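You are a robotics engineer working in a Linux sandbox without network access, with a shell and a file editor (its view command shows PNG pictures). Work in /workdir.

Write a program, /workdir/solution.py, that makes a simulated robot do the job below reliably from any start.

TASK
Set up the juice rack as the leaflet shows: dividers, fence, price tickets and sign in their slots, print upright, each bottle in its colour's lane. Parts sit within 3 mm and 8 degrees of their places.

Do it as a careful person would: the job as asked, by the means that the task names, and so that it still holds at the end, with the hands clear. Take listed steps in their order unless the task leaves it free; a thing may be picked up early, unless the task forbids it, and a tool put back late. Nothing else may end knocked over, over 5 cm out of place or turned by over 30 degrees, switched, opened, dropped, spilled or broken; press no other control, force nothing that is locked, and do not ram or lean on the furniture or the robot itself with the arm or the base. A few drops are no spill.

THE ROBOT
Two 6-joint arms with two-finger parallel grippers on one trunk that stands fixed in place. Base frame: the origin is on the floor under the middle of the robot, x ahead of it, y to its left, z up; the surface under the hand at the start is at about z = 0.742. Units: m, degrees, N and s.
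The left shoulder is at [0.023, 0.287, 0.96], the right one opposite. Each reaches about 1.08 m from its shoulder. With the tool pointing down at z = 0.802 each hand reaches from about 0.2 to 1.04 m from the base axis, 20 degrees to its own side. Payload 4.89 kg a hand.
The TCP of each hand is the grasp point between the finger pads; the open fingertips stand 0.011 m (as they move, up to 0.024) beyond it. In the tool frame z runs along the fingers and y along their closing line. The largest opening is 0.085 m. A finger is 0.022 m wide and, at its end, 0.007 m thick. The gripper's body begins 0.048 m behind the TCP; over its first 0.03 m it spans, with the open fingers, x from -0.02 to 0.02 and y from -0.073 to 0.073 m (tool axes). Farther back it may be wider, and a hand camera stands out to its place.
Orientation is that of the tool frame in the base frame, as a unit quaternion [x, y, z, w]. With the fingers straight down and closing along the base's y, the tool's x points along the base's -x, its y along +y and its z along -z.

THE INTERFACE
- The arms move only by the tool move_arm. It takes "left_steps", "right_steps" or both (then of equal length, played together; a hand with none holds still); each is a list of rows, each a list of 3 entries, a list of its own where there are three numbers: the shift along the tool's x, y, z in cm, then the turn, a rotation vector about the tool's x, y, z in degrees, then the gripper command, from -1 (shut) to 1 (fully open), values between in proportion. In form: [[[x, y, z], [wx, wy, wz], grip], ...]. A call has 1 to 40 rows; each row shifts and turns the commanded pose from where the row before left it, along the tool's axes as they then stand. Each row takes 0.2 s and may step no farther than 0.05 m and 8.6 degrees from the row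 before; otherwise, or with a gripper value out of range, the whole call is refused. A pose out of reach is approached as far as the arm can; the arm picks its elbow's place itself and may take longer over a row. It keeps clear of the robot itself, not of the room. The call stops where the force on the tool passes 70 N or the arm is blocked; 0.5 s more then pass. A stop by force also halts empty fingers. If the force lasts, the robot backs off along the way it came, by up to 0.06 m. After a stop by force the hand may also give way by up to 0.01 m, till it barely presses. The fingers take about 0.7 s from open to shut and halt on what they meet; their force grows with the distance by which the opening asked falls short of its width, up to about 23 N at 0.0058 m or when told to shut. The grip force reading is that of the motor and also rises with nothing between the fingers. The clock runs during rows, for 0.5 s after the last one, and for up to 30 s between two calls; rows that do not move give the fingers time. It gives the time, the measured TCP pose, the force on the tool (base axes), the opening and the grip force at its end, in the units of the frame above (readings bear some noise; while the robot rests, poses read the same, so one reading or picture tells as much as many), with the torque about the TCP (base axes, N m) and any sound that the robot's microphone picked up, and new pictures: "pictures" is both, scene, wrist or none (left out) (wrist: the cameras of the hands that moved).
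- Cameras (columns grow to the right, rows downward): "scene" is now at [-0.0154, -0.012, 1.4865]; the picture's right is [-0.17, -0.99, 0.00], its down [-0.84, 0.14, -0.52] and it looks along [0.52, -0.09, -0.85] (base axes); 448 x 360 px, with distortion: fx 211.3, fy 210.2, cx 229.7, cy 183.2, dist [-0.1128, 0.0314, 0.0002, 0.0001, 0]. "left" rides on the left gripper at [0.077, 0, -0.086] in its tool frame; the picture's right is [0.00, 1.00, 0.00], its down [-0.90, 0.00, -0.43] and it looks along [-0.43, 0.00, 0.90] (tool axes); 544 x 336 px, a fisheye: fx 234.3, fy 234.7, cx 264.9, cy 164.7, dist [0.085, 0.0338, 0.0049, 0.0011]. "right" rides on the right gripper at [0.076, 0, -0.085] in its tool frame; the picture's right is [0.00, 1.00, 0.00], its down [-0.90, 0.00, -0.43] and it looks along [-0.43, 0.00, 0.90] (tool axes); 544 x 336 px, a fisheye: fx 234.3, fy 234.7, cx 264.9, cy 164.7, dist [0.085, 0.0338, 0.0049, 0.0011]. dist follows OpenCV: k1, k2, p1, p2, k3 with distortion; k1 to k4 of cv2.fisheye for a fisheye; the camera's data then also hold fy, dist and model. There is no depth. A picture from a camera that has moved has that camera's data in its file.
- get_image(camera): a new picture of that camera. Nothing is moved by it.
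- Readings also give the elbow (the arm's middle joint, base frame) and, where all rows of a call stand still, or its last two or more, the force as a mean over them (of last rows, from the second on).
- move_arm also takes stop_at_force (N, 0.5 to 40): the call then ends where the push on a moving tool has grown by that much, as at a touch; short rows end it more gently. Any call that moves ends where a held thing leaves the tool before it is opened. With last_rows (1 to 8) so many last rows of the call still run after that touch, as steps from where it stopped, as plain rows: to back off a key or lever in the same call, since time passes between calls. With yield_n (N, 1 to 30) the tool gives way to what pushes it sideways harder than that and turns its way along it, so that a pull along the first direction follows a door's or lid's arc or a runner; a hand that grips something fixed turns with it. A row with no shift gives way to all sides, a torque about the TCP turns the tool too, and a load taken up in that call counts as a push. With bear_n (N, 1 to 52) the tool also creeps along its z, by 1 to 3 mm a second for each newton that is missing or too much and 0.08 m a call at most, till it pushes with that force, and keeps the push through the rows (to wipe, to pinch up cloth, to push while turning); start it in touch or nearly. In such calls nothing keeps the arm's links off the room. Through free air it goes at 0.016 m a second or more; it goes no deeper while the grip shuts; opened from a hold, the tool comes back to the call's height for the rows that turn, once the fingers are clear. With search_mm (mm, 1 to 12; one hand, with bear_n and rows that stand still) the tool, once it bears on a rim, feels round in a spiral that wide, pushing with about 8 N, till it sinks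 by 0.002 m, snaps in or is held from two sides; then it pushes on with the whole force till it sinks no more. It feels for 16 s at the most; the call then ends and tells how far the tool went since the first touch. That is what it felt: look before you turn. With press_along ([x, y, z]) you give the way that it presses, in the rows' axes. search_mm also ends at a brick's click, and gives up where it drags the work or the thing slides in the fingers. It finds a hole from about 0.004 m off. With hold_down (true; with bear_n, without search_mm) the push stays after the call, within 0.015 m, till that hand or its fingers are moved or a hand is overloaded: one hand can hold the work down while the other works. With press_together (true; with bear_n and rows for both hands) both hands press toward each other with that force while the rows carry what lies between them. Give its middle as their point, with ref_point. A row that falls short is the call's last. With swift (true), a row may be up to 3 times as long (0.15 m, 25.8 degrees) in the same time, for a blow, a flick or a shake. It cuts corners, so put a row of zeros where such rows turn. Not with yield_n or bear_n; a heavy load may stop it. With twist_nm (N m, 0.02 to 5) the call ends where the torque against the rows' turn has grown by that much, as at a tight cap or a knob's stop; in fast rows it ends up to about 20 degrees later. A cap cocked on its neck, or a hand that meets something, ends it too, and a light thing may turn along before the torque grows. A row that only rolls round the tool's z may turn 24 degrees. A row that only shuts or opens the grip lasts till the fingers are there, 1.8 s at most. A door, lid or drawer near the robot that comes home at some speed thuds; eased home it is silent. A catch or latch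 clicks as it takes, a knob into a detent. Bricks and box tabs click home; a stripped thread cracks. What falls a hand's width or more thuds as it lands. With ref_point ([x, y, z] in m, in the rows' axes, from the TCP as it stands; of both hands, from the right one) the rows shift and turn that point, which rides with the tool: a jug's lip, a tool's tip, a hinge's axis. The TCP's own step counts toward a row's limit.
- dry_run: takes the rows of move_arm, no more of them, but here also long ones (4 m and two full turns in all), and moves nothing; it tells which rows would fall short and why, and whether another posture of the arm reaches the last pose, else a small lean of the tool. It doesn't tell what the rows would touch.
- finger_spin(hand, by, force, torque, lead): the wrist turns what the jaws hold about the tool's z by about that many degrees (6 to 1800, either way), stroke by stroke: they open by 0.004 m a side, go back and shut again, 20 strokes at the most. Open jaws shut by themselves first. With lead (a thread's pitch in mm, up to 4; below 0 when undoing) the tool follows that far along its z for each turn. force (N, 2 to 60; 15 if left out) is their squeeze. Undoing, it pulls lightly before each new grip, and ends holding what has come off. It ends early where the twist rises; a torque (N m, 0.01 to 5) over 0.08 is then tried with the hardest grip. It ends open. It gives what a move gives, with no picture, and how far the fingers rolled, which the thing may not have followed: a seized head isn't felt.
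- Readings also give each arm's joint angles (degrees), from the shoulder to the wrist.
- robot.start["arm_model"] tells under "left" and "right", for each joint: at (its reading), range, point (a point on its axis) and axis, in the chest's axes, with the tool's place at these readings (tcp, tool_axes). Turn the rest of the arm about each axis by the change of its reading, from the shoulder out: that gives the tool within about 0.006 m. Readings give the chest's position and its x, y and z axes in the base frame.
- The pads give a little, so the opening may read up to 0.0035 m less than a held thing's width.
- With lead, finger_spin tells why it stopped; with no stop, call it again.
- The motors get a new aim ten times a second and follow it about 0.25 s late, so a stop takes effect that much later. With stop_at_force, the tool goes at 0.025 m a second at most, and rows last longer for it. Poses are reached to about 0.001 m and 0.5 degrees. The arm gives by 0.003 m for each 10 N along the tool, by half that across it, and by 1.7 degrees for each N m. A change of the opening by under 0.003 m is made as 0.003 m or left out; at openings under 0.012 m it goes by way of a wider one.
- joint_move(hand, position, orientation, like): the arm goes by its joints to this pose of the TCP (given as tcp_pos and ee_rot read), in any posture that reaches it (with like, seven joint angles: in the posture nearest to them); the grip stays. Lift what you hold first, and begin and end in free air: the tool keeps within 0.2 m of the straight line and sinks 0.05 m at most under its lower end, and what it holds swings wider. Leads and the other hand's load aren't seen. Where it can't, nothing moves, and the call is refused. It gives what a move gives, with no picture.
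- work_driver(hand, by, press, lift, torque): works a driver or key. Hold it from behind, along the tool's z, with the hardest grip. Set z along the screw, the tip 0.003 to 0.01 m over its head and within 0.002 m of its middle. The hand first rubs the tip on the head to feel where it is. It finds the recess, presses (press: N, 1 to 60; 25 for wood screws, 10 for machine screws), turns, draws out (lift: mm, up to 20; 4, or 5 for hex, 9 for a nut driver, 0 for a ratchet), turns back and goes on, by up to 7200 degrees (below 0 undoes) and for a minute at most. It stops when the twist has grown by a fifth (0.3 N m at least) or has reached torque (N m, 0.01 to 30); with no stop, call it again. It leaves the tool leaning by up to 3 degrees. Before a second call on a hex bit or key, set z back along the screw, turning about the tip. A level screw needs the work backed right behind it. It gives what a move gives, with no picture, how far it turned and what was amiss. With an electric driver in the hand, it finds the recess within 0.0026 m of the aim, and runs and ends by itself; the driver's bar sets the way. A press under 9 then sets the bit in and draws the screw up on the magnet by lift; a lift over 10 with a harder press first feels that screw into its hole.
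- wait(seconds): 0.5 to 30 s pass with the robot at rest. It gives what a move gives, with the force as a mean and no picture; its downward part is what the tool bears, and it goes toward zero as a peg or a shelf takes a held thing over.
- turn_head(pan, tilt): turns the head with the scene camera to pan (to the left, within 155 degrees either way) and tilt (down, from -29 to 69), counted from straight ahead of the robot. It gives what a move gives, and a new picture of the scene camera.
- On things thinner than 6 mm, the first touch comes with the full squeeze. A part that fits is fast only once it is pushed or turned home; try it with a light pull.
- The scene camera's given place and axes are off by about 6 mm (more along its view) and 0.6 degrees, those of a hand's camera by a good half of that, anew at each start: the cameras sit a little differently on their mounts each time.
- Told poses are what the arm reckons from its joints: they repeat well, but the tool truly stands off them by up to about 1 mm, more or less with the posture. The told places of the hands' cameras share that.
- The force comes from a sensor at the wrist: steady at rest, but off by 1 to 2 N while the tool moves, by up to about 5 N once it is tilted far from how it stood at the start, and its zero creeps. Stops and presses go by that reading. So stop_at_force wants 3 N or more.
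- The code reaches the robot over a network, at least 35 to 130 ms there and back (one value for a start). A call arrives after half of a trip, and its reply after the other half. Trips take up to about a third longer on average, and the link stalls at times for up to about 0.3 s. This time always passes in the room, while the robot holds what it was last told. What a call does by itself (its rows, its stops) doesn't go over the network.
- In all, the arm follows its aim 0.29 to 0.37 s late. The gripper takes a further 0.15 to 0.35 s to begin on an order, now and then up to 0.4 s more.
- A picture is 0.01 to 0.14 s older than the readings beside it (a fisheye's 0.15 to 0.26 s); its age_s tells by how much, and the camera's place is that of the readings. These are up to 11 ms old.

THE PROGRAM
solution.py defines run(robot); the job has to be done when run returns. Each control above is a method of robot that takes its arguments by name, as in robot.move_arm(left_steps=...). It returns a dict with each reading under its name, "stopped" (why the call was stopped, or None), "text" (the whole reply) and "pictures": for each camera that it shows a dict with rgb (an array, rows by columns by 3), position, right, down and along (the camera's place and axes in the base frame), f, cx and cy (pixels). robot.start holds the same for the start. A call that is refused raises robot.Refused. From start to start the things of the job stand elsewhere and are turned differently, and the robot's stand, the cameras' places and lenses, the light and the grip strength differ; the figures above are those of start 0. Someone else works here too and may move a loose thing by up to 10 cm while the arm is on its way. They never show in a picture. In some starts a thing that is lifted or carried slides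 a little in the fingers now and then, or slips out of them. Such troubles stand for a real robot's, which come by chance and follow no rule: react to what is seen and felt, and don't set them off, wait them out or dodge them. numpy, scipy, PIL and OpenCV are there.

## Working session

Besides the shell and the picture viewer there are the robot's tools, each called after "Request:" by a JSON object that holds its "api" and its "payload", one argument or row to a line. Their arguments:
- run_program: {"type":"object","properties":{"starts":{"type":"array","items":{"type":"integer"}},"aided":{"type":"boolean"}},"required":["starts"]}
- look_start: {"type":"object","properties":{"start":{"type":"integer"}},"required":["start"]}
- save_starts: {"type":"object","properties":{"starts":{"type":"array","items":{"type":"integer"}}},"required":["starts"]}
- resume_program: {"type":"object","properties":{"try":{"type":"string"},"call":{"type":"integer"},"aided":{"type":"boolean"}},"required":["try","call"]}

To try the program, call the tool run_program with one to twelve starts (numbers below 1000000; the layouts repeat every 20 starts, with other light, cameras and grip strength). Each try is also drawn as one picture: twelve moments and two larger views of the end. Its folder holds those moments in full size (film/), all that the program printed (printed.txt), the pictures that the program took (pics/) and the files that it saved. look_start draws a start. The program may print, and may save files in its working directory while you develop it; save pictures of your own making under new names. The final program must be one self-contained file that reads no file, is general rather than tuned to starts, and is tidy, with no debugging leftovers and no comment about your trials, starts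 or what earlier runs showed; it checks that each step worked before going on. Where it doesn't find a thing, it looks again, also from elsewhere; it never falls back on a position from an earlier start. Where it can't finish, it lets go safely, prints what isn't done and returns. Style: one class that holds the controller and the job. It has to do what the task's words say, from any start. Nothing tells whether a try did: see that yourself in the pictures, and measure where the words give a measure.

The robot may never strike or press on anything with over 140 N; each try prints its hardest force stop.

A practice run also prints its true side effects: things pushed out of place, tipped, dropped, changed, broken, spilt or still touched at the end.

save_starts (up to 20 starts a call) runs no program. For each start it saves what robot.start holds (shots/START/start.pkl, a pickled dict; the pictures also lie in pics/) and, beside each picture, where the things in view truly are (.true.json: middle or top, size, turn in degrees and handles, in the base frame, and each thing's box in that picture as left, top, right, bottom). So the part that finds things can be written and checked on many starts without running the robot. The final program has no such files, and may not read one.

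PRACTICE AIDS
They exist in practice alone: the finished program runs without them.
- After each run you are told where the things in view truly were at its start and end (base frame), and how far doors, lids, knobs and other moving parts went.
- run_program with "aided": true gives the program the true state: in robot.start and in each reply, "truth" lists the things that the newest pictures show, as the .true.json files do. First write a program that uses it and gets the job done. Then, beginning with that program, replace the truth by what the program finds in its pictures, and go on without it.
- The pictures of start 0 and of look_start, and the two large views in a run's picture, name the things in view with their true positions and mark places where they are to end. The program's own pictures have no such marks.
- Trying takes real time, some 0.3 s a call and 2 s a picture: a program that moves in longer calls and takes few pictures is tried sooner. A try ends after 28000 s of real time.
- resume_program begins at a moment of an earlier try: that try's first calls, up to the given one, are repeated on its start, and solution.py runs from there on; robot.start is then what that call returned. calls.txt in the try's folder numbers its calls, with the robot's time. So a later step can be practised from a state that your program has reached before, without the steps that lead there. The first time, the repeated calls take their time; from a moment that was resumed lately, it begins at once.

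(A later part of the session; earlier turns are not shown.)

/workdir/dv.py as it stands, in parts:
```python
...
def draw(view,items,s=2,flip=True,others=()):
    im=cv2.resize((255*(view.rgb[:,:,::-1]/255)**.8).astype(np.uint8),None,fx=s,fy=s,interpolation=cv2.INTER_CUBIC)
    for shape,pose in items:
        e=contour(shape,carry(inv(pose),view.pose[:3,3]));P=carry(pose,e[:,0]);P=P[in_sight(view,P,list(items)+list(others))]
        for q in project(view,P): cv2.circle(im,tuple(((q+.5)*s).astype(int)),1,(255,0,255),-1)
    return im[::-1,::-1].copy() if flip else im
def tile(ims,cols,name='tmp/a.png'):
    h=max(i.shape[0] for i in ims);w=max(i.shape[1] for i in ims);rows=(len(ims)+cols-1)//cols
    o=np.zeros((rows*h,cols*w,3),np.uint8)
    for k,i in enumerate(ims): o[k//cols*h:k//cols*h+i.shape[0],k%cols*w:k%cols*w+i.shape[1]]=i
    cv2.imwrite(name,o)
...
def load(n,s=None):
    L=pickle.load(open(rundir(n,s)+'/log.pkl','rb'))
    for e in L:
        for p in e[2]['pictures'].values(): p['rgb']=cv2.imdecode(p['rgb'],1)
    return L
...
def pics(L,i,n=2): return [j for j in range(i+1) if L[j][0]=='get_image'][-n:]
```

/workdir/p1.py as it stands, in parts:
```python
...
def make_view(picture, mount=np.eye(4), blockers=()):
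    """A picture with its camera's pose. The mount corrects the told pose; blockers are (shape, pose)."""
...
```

Request:
{"api": "run_program", "payload": {
  "starts": [32,35,36,30,38,39,21,22]
}}

```text
start 32: the program ran to its end; ended at 240 s after 104 calls; force stops 0; side effects: none; picture: runs/017_start32/film.png
truly, at the start (base frame, m): grey juice rack middle [0.585, -0.076, 0.804], turned 22.0 degrees; red sign middle [0.566, 0.161, 0.781], turned 1.0 degrees; clear fence middle [0.568, 0.116, 0.779], turned 1.0 degrees; white divider middle [0.607, 0.072, 0.775], turned 1.0 degrees; white divider middle [0.494, 0.069, 0.775], turned 1.0 degrees; pink price ticket middle [0.404, 0.067, 0.767], turned 1.0 degrees; yellow price ticket middle [0.422, 0.157, 0.767], turned 1.0 degrees; green price ticket middle [0.423, 0.112, 0.767], turned 1.0 degrees; pink juice bottle middle [0.579, -0.239, 0.803], turned -105.0 degrees; pink juice bottle middle [0.456, -0.309, 0.803], turned -96.0 degrees; yellow juice bottle middle [0.519, -0.307, 0.803], turned -88.0 degrees; yellow juice bottle middle [0.453, -0.243, 0.803], turned -62.0 degrees; green juice bottle middle [0.582, -0.305, 0.803], turned -71.0 degrees; green juice bottle middle [0.516, -0.241, 0.803], turned -79.0 degrees; orange t-shirt middle [0.731, -0.48, 0.762], its own corners (two of the hem, then the upper outer ends) [[0.68, -0.503, 0.743], [0.735, -0.474, 0.742], [0.763, -0.542, 0.741], [0.687, -0.365, 0.741]], the middle of its top edge [0.776, -0.445, 0.742], 22% lying open; grey parts holder middle [0.518, 0.115, 0.75], turned -89.0 degrees
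truly, at the end (base frame, m): grey juice rack middle [0.585, -0.076, 0.804], turned 22.0 degrees; red sign middle [0.566, 0.161, 0.781], turned 1.0 degrees; clear fence middle [0.568, 0.116, 0.779], turned 1.0 degrees; white divider middle [0.609, -0.057, 0.776], turned -69.0 degrees; white divider middle [0.525, -0.086, 0.759], turned -67.0 degrees; pink price ticket middle [0.404, 0.067, 0.767], turned 1.0 degrees; green price ticket middle [0.423, 0.112, 0.767], turned 1.0 degrees; pink juice bottle middle [0.579, -0.239, 0.803], turned -105.0 degrees; pink juice bottle middle [0.456, -0.309, 0.803], turned -96.0 degrees; yellow juice bottle middle [0.519, -0.307, 0.803], turned -88.0 degrees; yellow juice bottle middle [0.453, -0.243, 0.803], turned -62.0 degrees; green juice bottle middle [0.582, -0.305, 0.803], turned -71.0 degrees; green juice bottle middle [0.516, -0.241, 0.803], turned -79.0 degrees; silver stem middle [0.65, 0.388, 0.796], turned 90.0 degrees; red ticket holder middle [0.622, 0.332, 0.766], turned 180.0 degrees; folded orange t-shirt middle [0.449, -0.475, 0.771], turned -89.0 degrees
divider: the divider left the fingers
divider: no divider is in sight
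divider: no divider is in sight
divider: no divider is in sight
divider: no divider is in sight
divider: no divider is in sight
divider: no divider is in sight
Giving up: the divider could not be put in its place. Not done: divider, fence, green bottle, yellow bottle, pink bottle, green bottle, yellow bottle, pink bottle, green ticket, yellow ticket, pink ticket, sign.
real 399

start 35: the program ran to its end; ended at 583 s after 259 calls; force stops 0; side effects: none; picture: runs/017_start35/film.png
truly, at the start (base frame, m): grey juice rack middle [0.359, -0.02, 0.804], turned -15.0 degrees; red sign middle [0.469, 0.215, 0.781], turned 0.0 degrees; clear fence middle [0.469, 0.17, 0.779], turned 0.0 degrees; white divider middle [0.507, 0.125, 0.775], turned 0.0 degrees; white divider middle [0.394, 0.125, 0.775], turned 0.0 degrees; pink price ticket middle [0.304, 0.125, 0.767], turned 0.0 degrees; yellow price ticket middle [0.324, 0.215, 0.767], turned 0.0 degrees; green price ticket middle [0.324, 0.17, 0.767], turned 0.0 degrees; pink juice bottle middle [0.516, -0.196, 0.803], turned -107.0 degrees; pink juice bottle middle [0.39, -0.261, 0.803], turned -98.0 degrees; yellow juice bottle middle [0.453, -0.262, 0.803], turned -90.0 degrees; yellow juice bottle middle [0.39, -0.195, 0.803], turned -64.0 degrees; green juice bottle middle [0.516, -0.262, 0.803], turned -73.0 degrees; green juice bottle middle [0.453, -0.196, 0.803], turned -81.0 degrees; orange t-shirt middle [0.631, -0.43, 0.762], its own corners (two of the hem, then the upper outer ends) [[0.581, -0.453, 0.743], [0.635, -0.424, 0.742], [0.664, -0.492, 0.741], [0.587, -0.315, 0.741]], the middle of its top edge [0.676, -0.395, 0.742], 22% lying open; price stand leaflet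 middle [0.79, 0.415, 0.873], turned -90.0 degrees
truly, at the end (base frame, m): grey juice rack middle [0.416, -0.018, 0.804], turned -14.0 degrees; red sign middle [0.434, 0.052, 0.888], turned -14.0 degrees; clear fence middle [0.405, -0.065, 0.78], turned -14.0 degrees; white divider middle [0.447, -0.016, 0.776], turned 76.0 degrees; white divider middle [0.389, -0.001, 0.776], turned 76.0 degrees; pink price ticket middle [0.341, -0.068, 0.768], turned -14.0 degrees; yellow price ticket middle [0.4, -0.083, 0.768], turned -14.0 degrees; green price ticket middle [0.458, -0.097, 0.768], turned -14.0 degrees; pink juice bottle middle [0.353, -0.019, 0.815], turned -107.0 degrees; pink juice bottle middle [0.367, 0.034, 0.815], turned -99.0 degrees; yellow juice bottle middle [0.424, 0.019, 0.815], turned -90.0 degrees; yellow juice bottle middle [0.411, -0.034, 0.815], turned -64.0 degrees; green juice bottle middle [0.469, -0.048, 0.815], turned -73.0 degrees; green juice bottle middle [0.483, 0.004, 0.815], turned -81.0 degrees; silver stem middle [0.55, 0.438, 0.796], turned 90.0 degrees; red ticket holder middle [0.522, 0.382, 0.766], turned -180.0 degrees
divider: the views of the rack disagree
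real 922

start 36: the program ran to its end; ended at 543 s after 249 calls; force stops 0; side effects: none; picture: runs/017_start36/film.png
truly, at the start (base frame, m): grey juice rack middle [0.508, -0.081, 0.804], turned 26.0 degrees; red sign middle [0.519, 0.165, 0.781], turned 0.0 degrees; clear fence middle [0.519, 0.12, 0.779], turned 0.0 degrees; white divider middle [0.557, 0.075, 0.775], turned 0.0 degrees; white divider middle [0.444, 0.075, 0.775], turned 0.0 degrees; pink price ticket middle [0.354, 0.075, 0.767], turned 0.0 degrees; yellow price ticket middle [0.374, 0.165, 0.767], turned 0.0 degrees; green price ticket middle [0.374, 0.12, 0.767], turned 0.0 degrees; pink juice bottle middle [0.532, -0.247, 0.803], turned -107.0 degrees; pink juice bottle middle [0.406, -0.313, 0.803], turned -98.0 degrees; yellow juice bottle middle [0.469, -0.313, 0.803], turned -90.0 degrees; yellow juice bottle middle [0.406, -0.247, 0.803], turned -64.0 degrees; green juice bottle middle [0.532, -0.313, 0.803], turned -73.0 degrees; green juice bottle middle [0.469, -0.247, 0.803], turned -81.0 degrees; orange t-shirt middle [0.681, -0.48, 0.762], its own corners (two of the hem, then the upper outer ends) [[0.631, -0.503, 0.743], [0.685, -0.474, 0.742], [0.714, -0.542, 0.741], [0.637, -0.365, 0.741]], the middle of its top edge [0.726, -0.445, 0.742], 22% lying open; bottle tray middle [0.469, -0.28, 0.756], turned -90.0 degrees
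truly, at the end (base frame, m): grey juice rack middle [0.508, -0.081, 0.804], turned 26.0 degrees; red sign middle [0.477, -0.017, 0.888], turned 26.0 degrees; clear fence middle [0.53, -0.125, 0.78], turned 26.0 degrees; white divider middle [0.531, -0.059, 0.776], turned -64.0 degrees; white divider middle [0.477, -0.086, 0.776], turned -64.0 degrees; pink price ticket middle [0.484, -0.169, 0.768], turned 26.0 degrees; yellow price ticket middle [0.538, -0.143, 0.768], turned 26.0 degrees; green price ticket middle [0.592, -0.116, 0.768], turned 26.0 degrees; pink juice bottle middle [0.461, -0.123, 0.815], turned -106.0 degrees; pink juice bottle middle [0.437, -0.074, 0.815], turned -98.0 degrees; yellow juice bottle middle [0.515, -0.096, 0.815], turned -90.0 degrees; yellow juice bottle middle [0.491, -0.047, 0.815], turned -64.0 degrees; green juice bottle middle [0.545, -0.021, 0.815], turned -73.0 degrees; green juice bottle middle [0.569, -0.07, 0.815], turned -77.0 degrees; silver stem middle [0.6, 0.388, 0.796], turned 90.0 degrees; red ticket holder middle [0.572, 0.332, 0.766], turned -180.0 degrees
real 912

start 30: the program ran to its end; ended at 663 s after 309 calls; force stops 0; side effects: none; picture: runs/017_start30/film.png
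truly, at the start (base frame, m): grey juice rack middle [0.652, -0.016, 0.804], turned 171.0 degrees; red sign middle [0.669, 0.215, 0.781], turned 0.0 degrees; clear fence middle [0.669, 0.17, 0.779], turned 0.0 degrees; white divider middle [0.707, 0.125, 0.775], turned 0.0 degrees; white divider middle [0.594, 0.125, 0.775], turned 0.0 degrees; pink price ticket middle [0.504, 0.125, 0.767], turned 0.0 degrees; yellow price ticket middle [0.524, 0.215, 0.767], turned 0.0 degrees; green price ticket middle [0.524, 0.17, 0.767], turned 0.0 degrees; pink juice bottle middle [0.661, -0.185, 0.803], turned -103.0 degrees; pink juice bottle middle [0.539, -0.259, 0.803], turned -94.0 degrees; yellow juice bottle middle [0.602, -0.255, 0.803], turned -86.0 degrees; yellow juice bottle middle [0.535, -0.193, 0.803], turned -60.0 degrees; green juice bottle middle [0.665, -0.251, 0.803], turned -69.0 degrees; green juice bottle middle [0.598, -0.189, 0.803], turned -77.0 degrees; folded orange t-shirt middle [0.549, -0.425, 0.771], turned -89.0 degrees; folded orange t-shirt middle [0.559, -0.421, 0.75], turned -91.0 degrees
truly, at the end (base frame, m): grey juice rack middle [0.652, -0.015, 0.804], turned 171.0 degrees; red sign middle [0.641, -0.086, 0.888], turned -9.0 degrees; clear fence middle [0.66, 0.033, 0.78], turned -9.0 degrees; white divider middle [0.621, -0.019, 0.776], turned 80.0 degrees; white divider middle [0.68, -0.029, 0.776], turned 80.0 degrees; pink price ticket middle [0.722, 0.042, 0.768], turned -9.0 degrees; yellow price ticket middle [0.663, 0.051, 0.768], turned -9.0 degrees; green price ticket middle [0.604, 0.062, 0.768], turned -9.0 degrees; pink juice bottle middle [0.714, -0.008, 0.815], turned -104.0 degrees; pink juice bottle middle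 [0.705, -0.062, 0.815], turned -95.0 degrees; yellow juice bottle middle [0.655, 0.001, 0.815], turned -87.0 degrees; yellow juice bottle middle [0.645, -0.052, 0.815], turned -61.0 degrees; green juice bottle middle [0.595, 0.011, 0.815], turned -70.0 degrees; green juice bottle middle [0.586, -0.043, 0.815], turned -78.0 degrees; silver stem middle [0.75, 0.438, 0.796], turned 90.0 degrees; red ticket holder middle [0.722, 0.382, 0.766], turned 180.0 degrees
yellow ticket: it is not seen sitting in its place
yellow ticket: it is not seen sitting in its place
real 1043

start 38: the program ran to its end; ended at 586 s after 278 calls; force stops 0; side effects: none; picture: runs/017_start38/film.png
truly, at the start (base frame, m): grey juice rack middle [0.396, 0.023, 0.804], turned 161.0 degrees; red sign middle [0.486, 0.26, 0.781], turned 1.0 degrees; clear fence middle [0.487, 0.215, 0.779], turned 1.0 degrees; white divider middle [0.526, 0.171, 0.775], turned 1.0 degrees; white divider middle [0.413, 0.168, 0.775], turned 1.0 degrees; pink price ticket middle [0.323, 0.167, 0.767], turned 1.0 degrees; yellow price ticket middle [0.341, 0.257, 0.767], turned 1.0 degrees; green price ticket middle [0.342, 0.212, 0.767], turned 1.0 degrees; pink juice bottle middle [0.528, -0.141, 0.803], turned -107.0 degrees; pink juice bottle middle [0.402, -0.207, 0.803], turned -98.0 degrees; yellow juice bottle middle [0.465, -0.207, 0.803], turned -90.0 degrees; yellow juice bottle middle [0.402, -0.141, 0.803], turned -64.0 degrees; green juice bottle middle [0.528, -0.207, 0.803], turned -73.0 degrees; green juice bottle middle [0.465, -0.141, 0.803], turned -81.0 degrees; orange t-shirt middle [0.681, -0.38, 0.762], its own corners (two of the hem, then the upper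 outer ends) [[0.631, -0.403, 0.743], [0.685, -0.374, 0.742], [0.713, -0.442, 0.741], [0.637, -0.265, 0.741]], the middle of its top edge [0.726, -0.345, 0.742], 22% lying open; silver foot middle [0.564, 0.345, 0.761], turned 90.0 degrees
truly, at the end (base frame, m): grey juice rack middle [0.397, 0.023, 0.804], turned 161.0 degrees; red sign middle [0.374, -0.044, 0.888], turned -19.0 degrees; clear fence middle [0.413, 0.07, 0.78], turned -19.0 degrees; white divider middle [0.365, 0.024, 0.776], turned 71.0 degrees; white divider middle [0.422, 0.005, 0.776], turned 71.0 degrees; pink price ticket middle [0.475, 0.068, 0.768], turned -19.0 degrees; yellow price ticket middle [0.418, 0.089, 0.768], turned -19.0 degrees; green price ticket middle [0.362, 0.108, 0.768], turned -19.0 degrees; pink juice bottle middle [0.459, 0.02, 0.815], turned -107.0 degrees; pink juice bottle middle [0.441, -0.032, 0.815], turned -98.0 degrees; yellow juice bottle middle [0.383, -0.011, 0.815], turned -90.0 degrees; yellow juice bottle middle [0.401, 0.04, 0.815], turned -64.0 degrees; green juice bottle middle [0.345, 0.059, 0.815], turned -73.0 degrees; green juice bottle middle [0.328, 0.007, 0.815], turned -81.0 degrees; silver stem middle [0.6, 0.488, 0.796], turned 90.0 degrees; red ticket holder middle [0.572, 0.432, 0.766], turned -180.0 degrees
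divider: the divider left the fingers
yellow ticket: it is not seen sitting in its place
real 992

start 39: the program ran to its end; ended at 582 s after 259 calls; force stops 0; side effects: none; picture: runs/017_start39/film.png
truly, at the start (base frame, m): grey juice rack middle [0.55, -0.086, 0.804], turned 155.0 degrees; red sign middle [0.519, 0.165, 0.781], turned 0.0 degrees; clear fence middle [0.519, 0.12, 0.779], turned 0.0 degrees; white divider middle [0.557, 0.075, 0.775], turned 0.0 degrees; white divider middle [0.444, 0.075, 0.775], turned 0.0 degrees; pink price ticket middle [0.354, 0.075, 0.767], turned 0.0 degrees; yellow price ticket middle [0.374, 0.165, 0.767], turned 0.0 degrees; green price ticket middle [0.374, 0.12, 0.767], turned 0.0 degrees; pink juice bottle middle [0.532, -0.247, 0.803], turned -107.0 degrees; pink juice bottle middle [0.406, -0.313, 0.803], turned -98.0 degrees; yellow juice bottle middle [0.469, -0.313, 0.803], turned -90.0 degrees; yellow juice bottle middle [0.406, -0.247, 0.803], turned -64.0 degrees; green juice bottle middle [0.532, -0.313, 0.803], turned -73.0 degrees; green juice bottle middle [0.469, -0.247, 0.803], turned -81.0 degrees; bottle tray middle [0.469, -0.28, 0.756], turned -90.0 degrees; folded orange t-shirt middle [0.399, -0.475, 0.771], turned -89.0 degrees
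truly, at the end (base frame, m): grey juice rack middle [0.55, -0.086, 0.804], turned 155.0 degrees; red sign middle [0.521, -0.15, 0.888], turned -25.0 degrees; clear fence middle [0.572, -0.041, 0.78], turned -25.0 degrees; white divider middle [0.519, -0.081, 0.776], turned 65.0 degrees; white divider middle [0.574, -0.107, 0.776], turned 65.0 degrees; pink price ticket middle [0.634, -0.049, 0.768], turned -25.0 degrees; yellow price ticket middle [0.58, -0.023, 0.768], turned -25.0 degrees; green price ticket middle [0.525, 0.002, 0.768], turned -25.0 degrees; pink juice bottle middle [0.589, -0.145, 0.815], turned -107.0 degrees; pink juice bottle middle [0.612, -0.097, 0.815], turned -98.0 degrees; yellow juice bottle middle [0.534, -0.119, 0.815], turned -90.0 degrees; yellow juice bottle middle [0.557, -0.071, 0.815], turned -64.0 degrees; green juice bottle middle [0.502, -0.045, 0.815], turned -73.0 degrees; green juice bottle middle [0.48, -0.094, 0.815], turned -81.0 degrees; folded orange t-shirt middle [0.399, -0.475, 0.771], turned -89.0 degrees; blue towel middle [0.385, 0.305, 0.767], its own corners [[0.467, 0.338, 0.768], [0.392, 0.284, 0.752], [0.437, 0.218, 0.756], [0.357, 0.382, 0.748]], 21% lying open
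yellow ticket: the slot's end was not felt
real 973

start 21: the program ran to its end; ended at 541 s after 251 calls; force stops 0; side effects: none; picture: runs/017_start21/film.png
truly, at the start (base frame, m): grey juice rack middle [0.385, -0.03, 0.804], turned -22.0 degrees; red sign middle [0.469, 0.215, 0.781], turned 0.0 degrees; clear fence middle [0.469, 0.17, 0.779], turned 0.0 degrees; white divider middle [0.507, 0.125, 0.775], turned 0.0 degrees; white divider middle [0.394, 0.125, 0.775], turned 0.0 degrees; pink price ticket middle [0.304, 0.125, 0.767], turned 0.0 degrees; yellow price ticket middle [0.324, 0.215, 0.767], turned 0.0 degrees; green price ticket middle [0.324, 0.17, 0.767], turned 0.0 degrees; pink juice bottle middle [0.51, -0.19, 0.803], turned -107.0 degrees; pink juice bottle middle [0.383, -0.255, 0.803], turned -98.0 degrees; yellow juice bottle middle [0.446, -0.256, 0.803], turned -90.0 degrees; yellow juice bottle middle [0.384, -0.189, 0.803], turned -64.0 degrees; green juice bottle middle [0.509, -0.256, 0.803], turned -73.0 degrees; green juice bottle middle [0.447, -0.19, 0.803], turned -81.0 degrees; price stand leaflet middle [0.79, 0.415, 0.873], turned -90.0 degrees; towel price card middle [0.599, 0.41, 0.767], turned -90.0 degrees
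truly, at the end (base frame, m): grey juice rack middle [0.385, -0.03, 0.804], turned -22.0 degrees; red sign middle [0.412, 0.035, 0.888], turned -22.0 degrees; clear fence middle [0.367, -0.076, 0.78], turned -22.0 degrees; white divider middle [0.416, -0.033, 0.776], turned 68.0 degrees; white divider middle [0.36, -0.011, 0.776], turned 68.0 degrees; pink price ticket middle [0.303, -0.072, 0.768], turned -22.0 degrees; yellow price ticket middle [0.359, -0.094, 0.768], turned -22.0 degrees; green price ticket middle [0.415, -0.117, 0.768], turned -22.0 degrees; pink juice bottle middle [0.324, -0.023, 0.815], turned -107.0 degrees; pink juice bottle middle [0.342, 0.027, 0.815], turned -98.0 degrees; yellow juice bottle middle [0.378, -0.045, 0.815], turned -90.0 degrees; yellow juice bottle middle [0.398, 0.005, 0.815], turned -64.0 degrees; green juice bottle middle [0.435, -0.069, 0.815], turned -73.0 degrees; green juice bottle middle [0.454, -0.017, 0.815], turned -81.0 degrees; silver stem middle [0.55, 0.438, 0.796], turned 90.0 degrees; red ticket holder middle [0.522, 0.382, 0.766], turned 180.0 degrees
real 884

start 22: the program ran to its end; ended at 557 s after 249 calls; force stops 0; side effects: none; picture: runs/017_start22/film.png
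truly, at the start (base frame, m): grey juice rack middle [0.539, -0.024, 0.804], turned 100.0 degrees; red sign middle [0.469, 0.215, 0.781], turned 0.0 degrees; clear fence middle [0.469, 0.17, 0.779], turned 0.0 degrees; white divider middle [0.507, 0.125, 0.775], turned 0.0 degrees; white divider middle [0.394, 0.125, 0.775], turned 0.0 degrees; pink price ticket middle [0.304, 0.125, 0.767], turned 0.0 degrees; yellow price ticket middle [0.324, 0.215, 0.767], turned 0.0 degrees; green price ticket middle [0.324, 0.17, 0.767], turned 0.0 degrees; pink juice bottle middle [0.476, -0.184, 0.803], turned -107.0 degrees; pink juice bottle middle [0.351, -0.251, 0.803], turned -98.0 degrees; yellow juice bottle middle [0.414, -0.251, 0.803], turned -90.0 degrees; yellow juice bottle middle [0.35, -0.185, 0.803], turned -64.0 degrees; green juice bottle middle [0.477, -0.25, 0.803], turned -73.0 degrees; green juice bottle middle [0.413, -0.185, 0.803], turned -81.0 degrees; grey parts holder middle [0.419, 0.17, 0.75], turned -90.0 degrees; orange t-shirt middle [0.631, -0.43, 0.762], its own corners (two of the hem, then the upper outer ends) [[0.581, -0.453, 0.743], [0.635, -0.424, 0.742], [0.664, -0.492, 0.741], [0.587, -0.315, 0.741]], the middle of its top edge [0.676, -0.395, 0.742], 22% lying open
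truly, at the end (base frame, m): grey juice rack middle [0.539, -0.024, 0.804], turned 100.0 degrees; red sign middle [0.468, -0.037, 0.888], turned -80.0 degrees; clear fence middle [0.587, -0.016, 0.78], turned -80.0 degrees; white divider middle [0.524, 0.003, 0.776], turned 10.0 degrees; white divider middle [0.535, -0.056, 0.776], turned 10.0 degrees; pink price ticket middle [0.617, -0.071, 0.768], turned -80.0 degrees; yellow price ticket middle [0.607, -0.013, 0.768], turned -80.0 degrees; green price ticket middle [0.594, 0.046, 0.768], turned -80.0 degrees; pink juice bottle middle [0.512, -0.091, 0.815], turned -107.0 degrees; pink juice bottle middle [0.566, -0.08, 0.815], turned -98.0 degrees; yellow juice bottle middle [0.555, -0.021, 0.815], turned -90.0 degrees; yellow juice bottle middle [0.502, -0.031, 0.815], turned -67.0 degrees; green juice bottle middle [0.491, 0.028, 0.815], turned -73.0 degrees; green juice bottle middle [0.544, 0.038, 0.815], turned -81.0 degrees; silver stem middle [0.55, 0.438, 0.796], turned 90.0 degrees; red ticket holder middle [0.522, 0.382, 0.766], turned -180.0 degrees
real 872
```

```bash
cd /workdir && sed -n 14,45p runs/017_start32/notes.txt | cut -c1-150; echo; grep -n -A45 'yellow ticket grip' runs/017_start30/notes.txt | grep -v 'track\|survey\|   ticket\|   sign' | cut -c1-170 | head -60
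```

```text
[17] divider seen [ 0.02 -0.14  0.   -0.11  0.    0.25] 0.72 0.55 None
[19]    width 2.8
[22]    track rack [ 0.36  0.15 -0.01  0.05] 0.76 0.82
[24]    track rack [-0.54  0.38 -0.07 -0.04] 0.47 0.56
[24]       above None [ 3.58 26.28] [0.1, 0.9, 0.1] None
[25] STOP stopped in row 16 (left hand): the force on the tool changed by as much as was asked; the commanded pose now l
[25]       floor None [3.15 4.08] [0.1, 1.0, 0.6] None
[26] STOP stopped in row 6 (left hand): the force on the tool changed by as much as was asked; the commanded pose now li
[26]       end True [2.37 4.38] [0.7, 0.7, 0.4] None
[27] STOP stopped in row 8 (left hand): the force on the tool changed by as much as was asked; the commanded pose now li
[27]       down True [8.81 2.18] [0.2, 2.1, 0.8] None
[32]    track rack [ 0.33 -0.19 -0.05 -0.02] 0.6 0.71
[34]    check [ 0.43 -0.63 -0.02 -0.11  0.   -0.72] 0.92 0.79 True None None
[34] divider grip 6.0 [ 0.   -1.03 60.23  0.    0.    1.09] 16.95
[36]    track holder [ 0.74 -0.66 -0.04  0.03] 0.63 0.77
[36] divider seen [-0.18  0.11  0.   -0.15 -0.    0.23] 0.89 0.54 None
[38]    width 2.8
[41]    track rack [-0.17 -0.21 -0.    0.14] 0.6 0.73
[42] STOP stopped in row 19 (left hand): the held thing left the tool; the commanded pose is now the measured one
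[42] PRINT divider: the divider left the fingers
[45] survey rack [584.14 -76.26 741.18  21.48   0.     0.  ] 0.7 0.74
[49] holder [516.81 114.67 741.94   1.1    0.     0.  ] 0.6
[49]    divider [ 0.75 -0.04  5.5   0.01  0.   -3.13] 0.24 0.16 None
[49]    divider [-0.86  0.16 -0.04  0.05  0.   -5.49] 0.49 0.0 None
[49]    fence [-0.4   0.63 -0.    0.1   0.    0.4 ] 0.8 0.81 None
[49]    sign [-0.18 -0.67 -0.02  0.05  0.   -0.53] 0.77 0.65 None
[49]    ticket [0.1  0.64 0.   0.02 0.   0.68] 0.77 0.71 pink
[49]    ticket [ 0.01  0.74 -0.    0.02  0.    0.98] 0.88 0.8 green
[49]    ticket [ 0.23 -0.63  0.   -0.01  0.   -0.82] 0.85 0.7 yellow
[51]    track rack [ 0.62 -0.    0.01 -0.05] 0.59 0.64
[53]    check [ 6.7   0.08  5.72 -0.48 -6.28  2.03] 0.41 0.09 False None None
[53] PRINT divider: no divider is in sight

128:[191] yellow ticket grip 6.0 [-0.   -1.17 52.22  0.    0.    1.45] 11.76
130-[193] yellow ticket seen [-0.22  0.07 -0.   -0.32  0.    0.08] 0.94 0.22 yellow
131-[195]    width 2.1
134-[200]       above None [ 3.89 18.73] [-1.3, 1.7, -0.4] None
135-[201] STOP stopped in row 13 (left hand): the force on the tool changed by as much as was asked; the commanded pose now l
136-[201]       floor None [3.84 1.33] [-0.2, 2.0, -0.7] None
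137-[202] STOP stopped in row 9 (left hand): the force on the tool changed by as much as was asked; the commanded pose now li
138-[202]       end True [-1.19  2.33] [-1.0, 1.2, 0.0] None
139-[203] STOP stopped in row 7 (left hand): the force on the tool changed by as much as was asked; the commanded pose now li
140-[203]       down True [1.35 1.63] [-1.0, 0.9, -0.2] None
142-[210]    check [-0.52  0.2   2.83  0.42  6.02  2.53] 0.68 0.58 False yellow None
143-[210] PRINT yellow ticket: it is not seen sitting in its place
146-[218] holder [618.27 168.54 741.83  -0.42   0.     0.  ] 0.52
152-[222]    check [ 2.02 -0.09  5.53  0.04  0.02  1.71] 0.75 0.48 False yellow None
153:[222] yellow ticket grip -4.99 [ -5.9    4.95  50.93   2.28 -19.87  -6.69] 1.7
154-[224] yellow ticket seen [-0.44 -0.68 -0.    0.01 -0.    0.68] 0.81 0.13 yellow
155-[226]    width 2.1
158-[231]       above None [ 4.22 18.28] [-0.5, 1.6, 0.0] None
159-[232] STOP stopped in row 8 (left hand): the force on the tool changed by as much as was asked; the commanded pose now li
160-[232]       floor None [3.99 8.98] [-1.0, 1.3, 0.5] None
161-[233] STOP stopped in row 11 (left hand): the force on the tool changed by as much as was asked; the commanded pose now l
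162-[233]       end True [-0.91  9.18] [0.3, 1.1, 0.4] None
163-[234] STOP stopped in row 8 (left hand): the force on the tool changed by as much as was asked; the commanded pose now li
164-[234]       down True [2.34 6.88] [0.2, 1.4, 0.7] None
166-[241]    check [-3.71  0.06  5.32  0.79 12.12  3.72] 0.87 0.86 False yellow None
167-[241] PRINT yellow ticket: it is not seen sitting in its place
169-[247] holder [618.28 168.42 741.87  -0.31   0.     0.  ] 0.52
175-[251]    check [-3.67  0.03  5.23  0.82 12.1   4.27] 0.86 0.86 False yellow None
176:[251] yellow ticket grip -8.07 [-0.    7.02 51.7   0.    0.   -8.73] 3.76
177-[253] yellow ticket seen [ 0.23 -0.17  0.   -0.1   0.    0.06] 0.71 0.34 yellow
178-[255]    width 2.3
181-[260]       above None [ 1.44 19.89] [0.0, 1.5, 0.3] None
182-[261] STOP stopped in row 14 (left hand): the force on the tool changed by as much as was asked; the commanded pose now l
183-[261]       floor None [3.99 0.09] [0.4, 1.2, 0.6] None
184-[262] STOP stopped in row 8 (left hand): the force on the tool changed by as much as was asked; the commanded pose now li
185-[262]       end True [0.59 0.59] [-1.0, 1.7, 0.1] None
186-[263] STOP stopped in row 7 (left hand): the force on the tool changed by as much as was asked; the commanded pose now li
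187-[263]       down True [ 4.01 -0.61] [-1.0, 0.6, -0.2] None
189-[270]    check [ 0.91 -0.44 -0.01 -0.04  0.   -1.11] 0.9 0.91 True yellow None
190-[270] pink ticket grip 6.0 [-0.    1.16 52.22  0.    0.   -1.44] 11.64
192-[272] pink ticket seen [-0.07 -0.23 -0.   -0.01  0.   -0.15] 0.88 0.24 pink
193-[274]    width 2.1
196-[279]       above None [ 2.69 20.  ] [-0.7, 0.2, -0.4] None
197-[280] STOP stopped in row 13 (left hand): the force on the tool changed by as much as was asked; the commanded pose now l
198-[280]       floor None [3.75 2.  ] [-1.1, 1.2, 0.4] None
199-[281] STOP stopped in row 11 (left hand): the force on the tool changed by as much as was asked; the commanded pose now l
200-[281]       end True [-0.64  2.7 ] [-0.6, 0.8, -0.8] None
201-[282] STOP stopped in row 5 (left hand): the force on the tool changed by as much as was asked; the commanded pose now li
202-[282]       down True [2.31 2.  ] [-3.6, 0.8, 0.5] None
204-[289]    check [0.64 0.52 0.   0.04 0.   0.86] 0.94 0.86 True pink None
205-[289] sign grip 6.0 [ 0.    0.93 72.23  0.    0.   -0.8 ] 31.74
207-[291] sign seen [-0.21  0.08  0.   -0.19  0.    0.03] 0.9 0.13 None
208-[293]    width 3.2
211-[298]       above None [ 4.5  30.73] [-0.7, 0.6, -0.3] None
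212-[299] STOP stopped in row 20 (left hand): the force on the tool changed by as much as was asked; the commanded pose now l
213-[299]       floor None [ 2.42 -0.57] [-0.6, 1.4, 1.2] None
214-[300] STOP stopped in row 6 (left hand): the force on the tool changed by as much as was asked; the commanded pose now li
215-[300]       end True [ 1.4  -0.17] [-1.6, 0.2, -0.1] None
216-[301] STOP stopped in row 13 (left hand): the force on the tool changed by as much as was asked; the commanded pose now l
217-[301]       down True [ 6.44 -6.87] [-1.2, 0.7, 0.1] None
```

```bash
cd /workdir && for s in 38 39; do grep -A28 -m1 'yellow ticket grip' runs/017_start$s/notes.txt | grep -v 'track\|survey\|   ticket\|   sign' | cut -c1-170 | head -24; echo; done; head -12 runs/017_start35/notes.txt | cut -c1-200
```

```text
[191] yellow ticket grip 6.0 [ 0.   -0.58 52.23  0.    0.    0.72] 11.74
[193] yellow ticket seen [ 0.06  0.04 -0.    0.14  0.    0.22] 0.92 0.2 yellow
[195]    width 2.0
[200]       above None [ 3.69 19.82] [-0.3, 0.9, 0.7] None
[201] STOP stopped in row 7 (left hand): the force on the tool changed by as much as was asked; the commanded pose now li
[201]       floor None [ 4.   11.52] [0.0, 0.5, 0.6] None
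[202] STOP stopped in row 11 (left hand): the force on the tool changed by as much as was asked; the commanded pose now l
[202]       end True [-1.15 11.42] [-0.3, 0.4, 0.4] None
[203] STOP stopped in row 7 (left hand): the force on the tool changed by as much as was asked; the commanded pose now li
[203]       down True [ 1.44 10.52] [-0.1, 0.3, 0.1] None
[210]    check [-3.08 -0.08  5.2   0.13 12.12 -0.59] 0.88 0.77 False yellow None
[210] PRINT yellow ticket: it is not seen sitting in its place
[216] holder [437.39 215.11 741.95   1.16   0.     0.  ] 0.65
[220]    check [-3.3  -0.03  5.31  0.07 10.92 -0.36] 0.87 0.72 False yellow None
[220] yellow ticket grip -7.76 [-12.    10.68  50.99   0.     0.   -13.36] 5.27
[222] yellow ticket seen [-0.49 -0.23 -0.    0.04  0.    0.16] 0.84 0.43 yellow
[224]    width 2.4

[191] yellow ticket grip 6.0 [-0.    0.61 52.23  0.    0.   -0.76] 11.74
[193] yellow ticket seen [-0.29 -0.03 -0.    0.15  0.   -0.11] 0.89 0.21 yellow
[195]    width 2.0
[200]       above None [ 4.66 19.04] [-0.2, 1.1, 1.5] None
[201] STOP stopped in row 12 (left hand): the force on the tool changed by as much as was asked; the commanded pose now l
[201]       floor None [3.99 3.74] [0.1, 0.2, 2.3] None
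[202]       end False [-8.37  3.74] [-0.5, 0.7, 1.5] None
[202] PRINT yellow ticket: the slot's end was not felt
[210]       above None [ 5.22 20.04] [0.4, 0.5, 1.7] None
[211] STOP stopped in row 14 (left hand): the force on the tool changed by as much as was asked; the commanded pose now l
[211]       floor None [3.73 0.04] [0.1, -0.4, 2.2] None
[212] STOP stopped in row 11 (left hand): the force on the tool changed by as much as was asked; the commanded pose now l
[212]       end True [-1.46  0.84] [-0.9, 0.0, 1.5] None
[213] STOP stopped in row 9 (left hand): the force on the tool changed by as much as was asked; the commanded pose now li
[213]       down True [ 2.23 -3.06] [-0.9, -2.9, 2.2] None
[220]    check [ 0.24 -0.13 -0.03  0.03 -0.    3.83] 0.9 0.84 True yellow None
[220] pink ticket grip 6.0 [ 0.   -1.09 52.22  0.    0.    1.35] 11.78
[222] pink ticket seen [ 0.1   0.    0.   -0.03  0.    0.24] 0.92 0.21 pink
[224]    width 2.0

[3] survey rack [361.65 -21.91 739.56 -14.67   0.     0.  ] 0.71 0.84
[5] survey rack [358.07 -22.96 740.89 -14.56   0.     0.  ] 0.8 0.86
[11] calib left [0.71, 0.17, 0.31, 0.23] [-6.22  4.8  -1.08  3.78  0.06  0.19] [357.77 -11.34 742.01 -17.47   0.     0.  ] 0.09
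[11] PRINT divider: the views of the rack disagree
[13] survey rack [414.69 -17.71 739.6  -13.78   0.     0.  ] 0.78 0.9
[15] survey rack [415.36 -20.2  741.02 -13.86   0.     0.  ] 0.78 0.85
[21] calib left [0.78, 0.86, 0.84, 0.9] [-0.61  0.47 -2.25  0.43  0.49 -0.09] [416.41 -17.36 742.07 -14.14   0.     0.  ] 0.86
[25] holder [419.52 170.24 741.85   0.04   0.     0.  ] 0.75
[25]    divider [-0.37 -0.79 -0.    0.05  0.   -0.85] 0.82 0.74 None
[25]    divider [ 0.01 -1.02  0.03 -0.   -0.   -1.14] 0.9 0.88 None
[25]    fence [-0.16  0.55 -0.01  0.16  0.    0.36] 0.94 0.76 None
[25]    sign [-0.17  0.66 -0.01  0.06  0.    0.58] 0.83 0.69 None
```

```bash
cd /workdir && cat drops.py; for n in 12 13 17; do python drops.py $n; done 2>&1 | cut -c1-220
```

```text
"usage: drops.py run...: the slip-outs"
from dv import *
for n in sys.argv[1:]:
  for d in sorted(glob.glob(f'/workdir/runs/{int(n):03d}_*')):
    L=pickle.load(open(d+'/log.pkl','rb'));t0=0
    for i in range(1,len(L)-1):
        a,b=state(L,i),state(L,i+1)
        if b.held and not a.held: t0=L[i][2]['time'];i0=i;H0=hp(L[i][2],b.hand)
        if a.held and not b.held and 'time' in L[i][2] and L[i][2][a.hand+'_grip_width']<0.3e-3*GRIP_WIDTHS[a.held.kind]:
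            r=L[i][2];T=[t for t in r.get('truth',[]) if a.held.kind in t['name'] and (a.held.colour or '') in t['name'] and 'holder' not in t['name'] and 'tray' not in t['name']]
            t=min(T,key=lambda t:norm(np.array(t['centre'][:2])*1000-hp(r,a.hand)[:2,3])) if T else {}
            print(d.split('/')[-1],i,a.held.name,'calls',i-i0,'dt',round(r['time']-t0,1),'moved',(hp(r,a.hand)-H0)[:3,3].round(),'pitch',coordinates(H0)[4].round(),(r['stopped'] or '')[11:18],'of',len(L[i][1][a.hand+'_steps']),'->',(np.array(t.get('centre',(0,0,0)))*1000-a.held.pose[:3,3]).round(),t.get('tilt'))
Traceback (most recent call last):
  File "/workdir/drops.py", line 12, in <module>
    print(d.split('/')[-1],i,a.held.name,'calls',i-i0,'dt',round(r['time']-t0,1),'moved',(hp(r,a.hand)-H0)[:3,3].round(),'pitch',coordinates(H0)[4].round(),(r['stopped'] or '')[11:18],'of',len(L[i][1][a.hand+'_steps']),'
                             ^^^^^^^^^^^
AttributeError: 'types.SimpleNamespace' object has no attribute 'name'
013_start10 234 green ticket calls 2 dt 2.9 moved [-0. -0. 96.] pitch 0.0 row 4 ( of 14 -> [ 1. -1. 21.] 0
013_start11 87 green bottle calls 2 dt 2.9 moved [ 0. -0. 98.] pitch -0.0 row 4 ( of 15 -> [ 9.  1. 57.] 0
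013_start16 38 divider calls 2 dt 2.8 moved [-0.  0. 92.] pitch -0.0 row 4 ( of 18 -> [ 0. -2. 29.] 4
013_start16 214 green ticket calls 2 dt 2.6 moved [-1.  1. 85.] pitch -0.0 row 4 ( of 24 -> [-2. -2. 21.] 0
013_start17 57 fence calls 2 dt 3.2 moved [ -0.   1. 108.] pitch 0.0 row 5 ( of 17 -> [  0. -31.  13.] 90
013_start5 194 yellow ticket calls 1 dt 1.7 moved [-0. -0. 15.] pitch -0.0 row 4 ( of 4 -> [-1.  2. 21.] 0
013_start8 57 fence calls 2 dt 3.0 moved [ -0.   0. 119.] pitch -0.0 row 5 ( of 20 -> [-1.  0. 33.] 0
013_start9 38 divider calls 2 dt 4.3 moved [  60. -111.  151.] pitch 0.0 row 14  of 15 -> [ 64. -94.  41.] 2
017_start32 42 divider calls 4 dt 10.2 moved [  62. -150.   63.] pitch -0.0 row 19  of 27 -> [-493.  -69. -746.] None
017_start38 23 divider calls 4 dt 9.0 moved [-159. -140.   91.] pitch -0.0 row 13  of 27 -> [-525. -171. -746.] None
```

```bash
cd /workdir && cat > tmp/x.py <<'E'
from dv import *
ims=[]
for s,idx in ((32,[41,51,53]),(38,[179,198,200])):
    L=load(17,s)
    for i in idx:
        i=pics(L,i,1)[0]
        h,p=next(iter(L[i][2]['pictures'].items()));im=draw(make_view(p),[],1.1,h!='scene');cv2.putText(im,f'{s}:{i}',(5,20),0,.7,(0,255,255),2);ims.append(im)
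tile(ims,3)
E
PYTHONPATH=. python tmp/x.py
```

```text
Traceback (most recent call last):
  File "/workdir/tmp/x.py", line 1, in <module>
    from dv import *
  File "/workdir/dv.py", line 2, in <module>
    from p1 import *
  File "/workdir/p1.py", line 10, in <module>
    import cv2
ModuleNotFoundError: No module named 'cv2'
```

View /workdir/tmp/a.png

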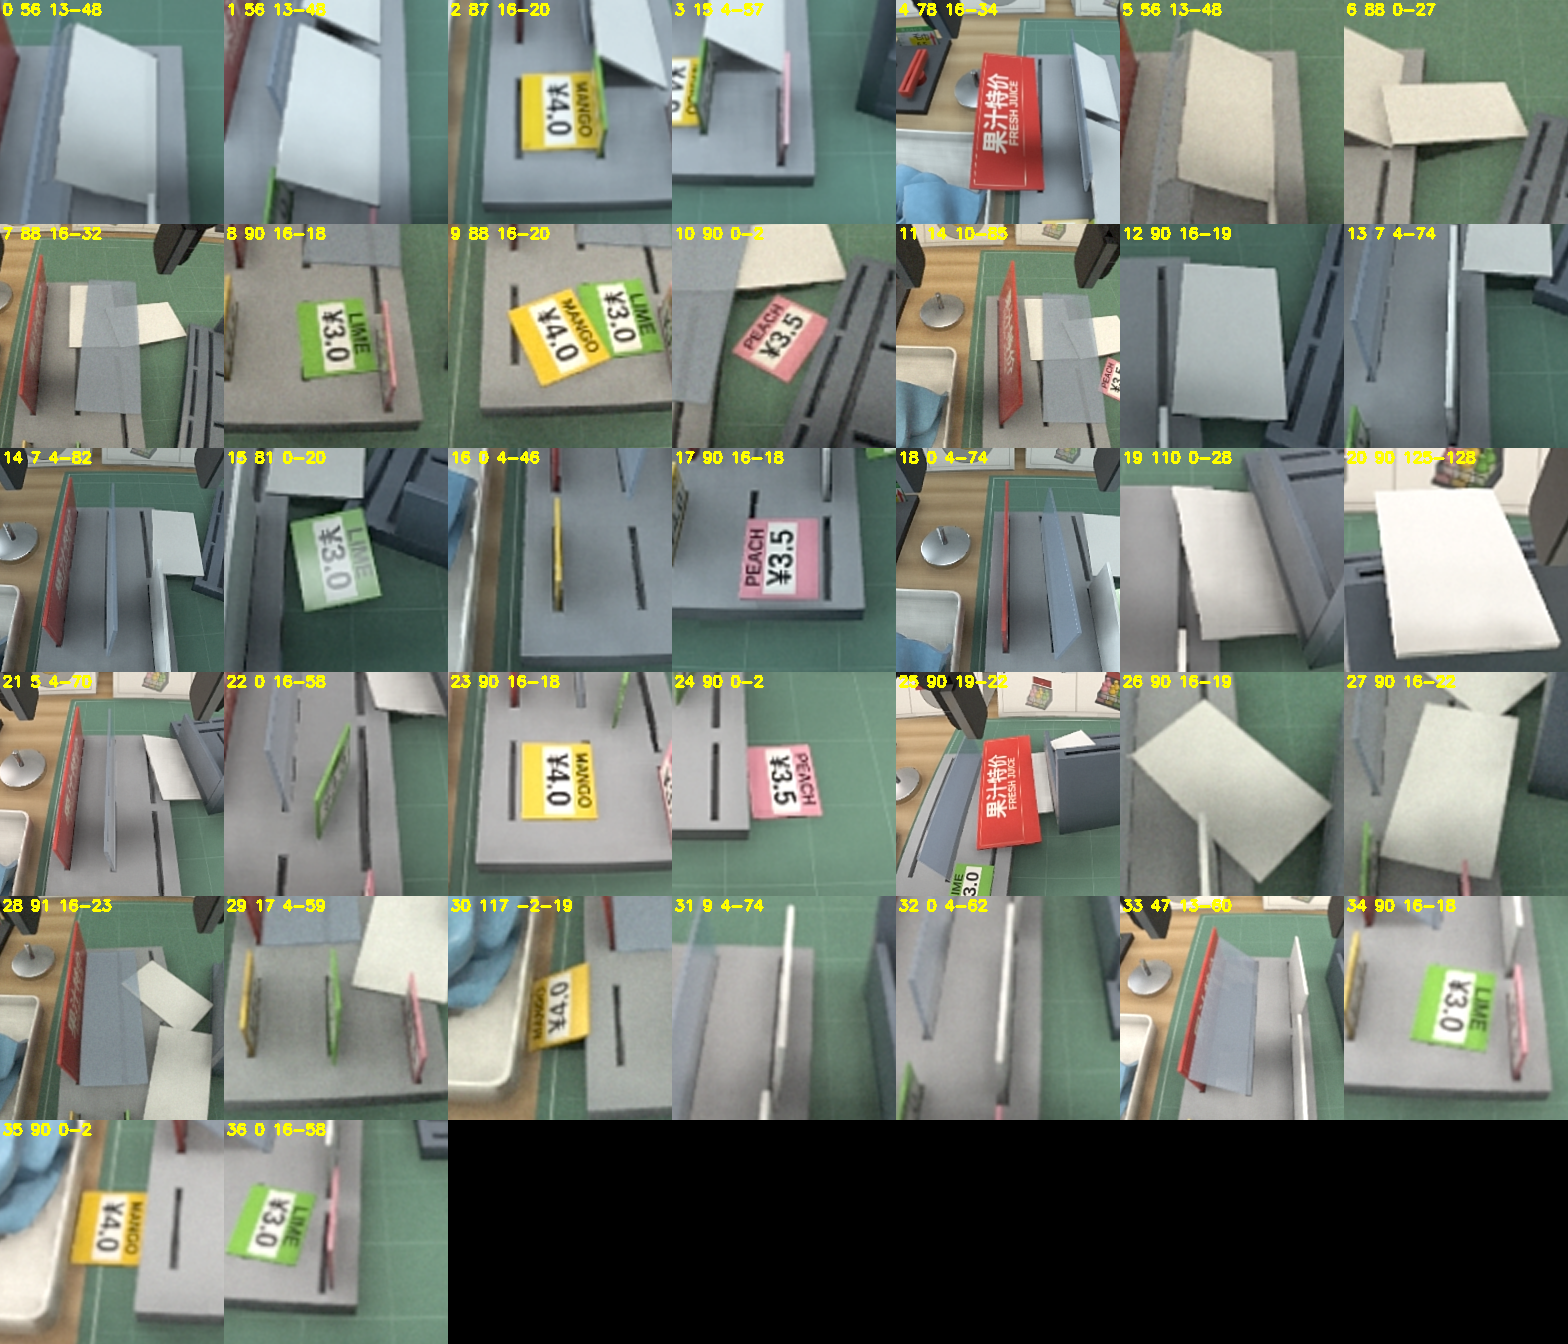

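```bash
cd /workdir && python - < tmp/x.py
```

```text
(no output)
```

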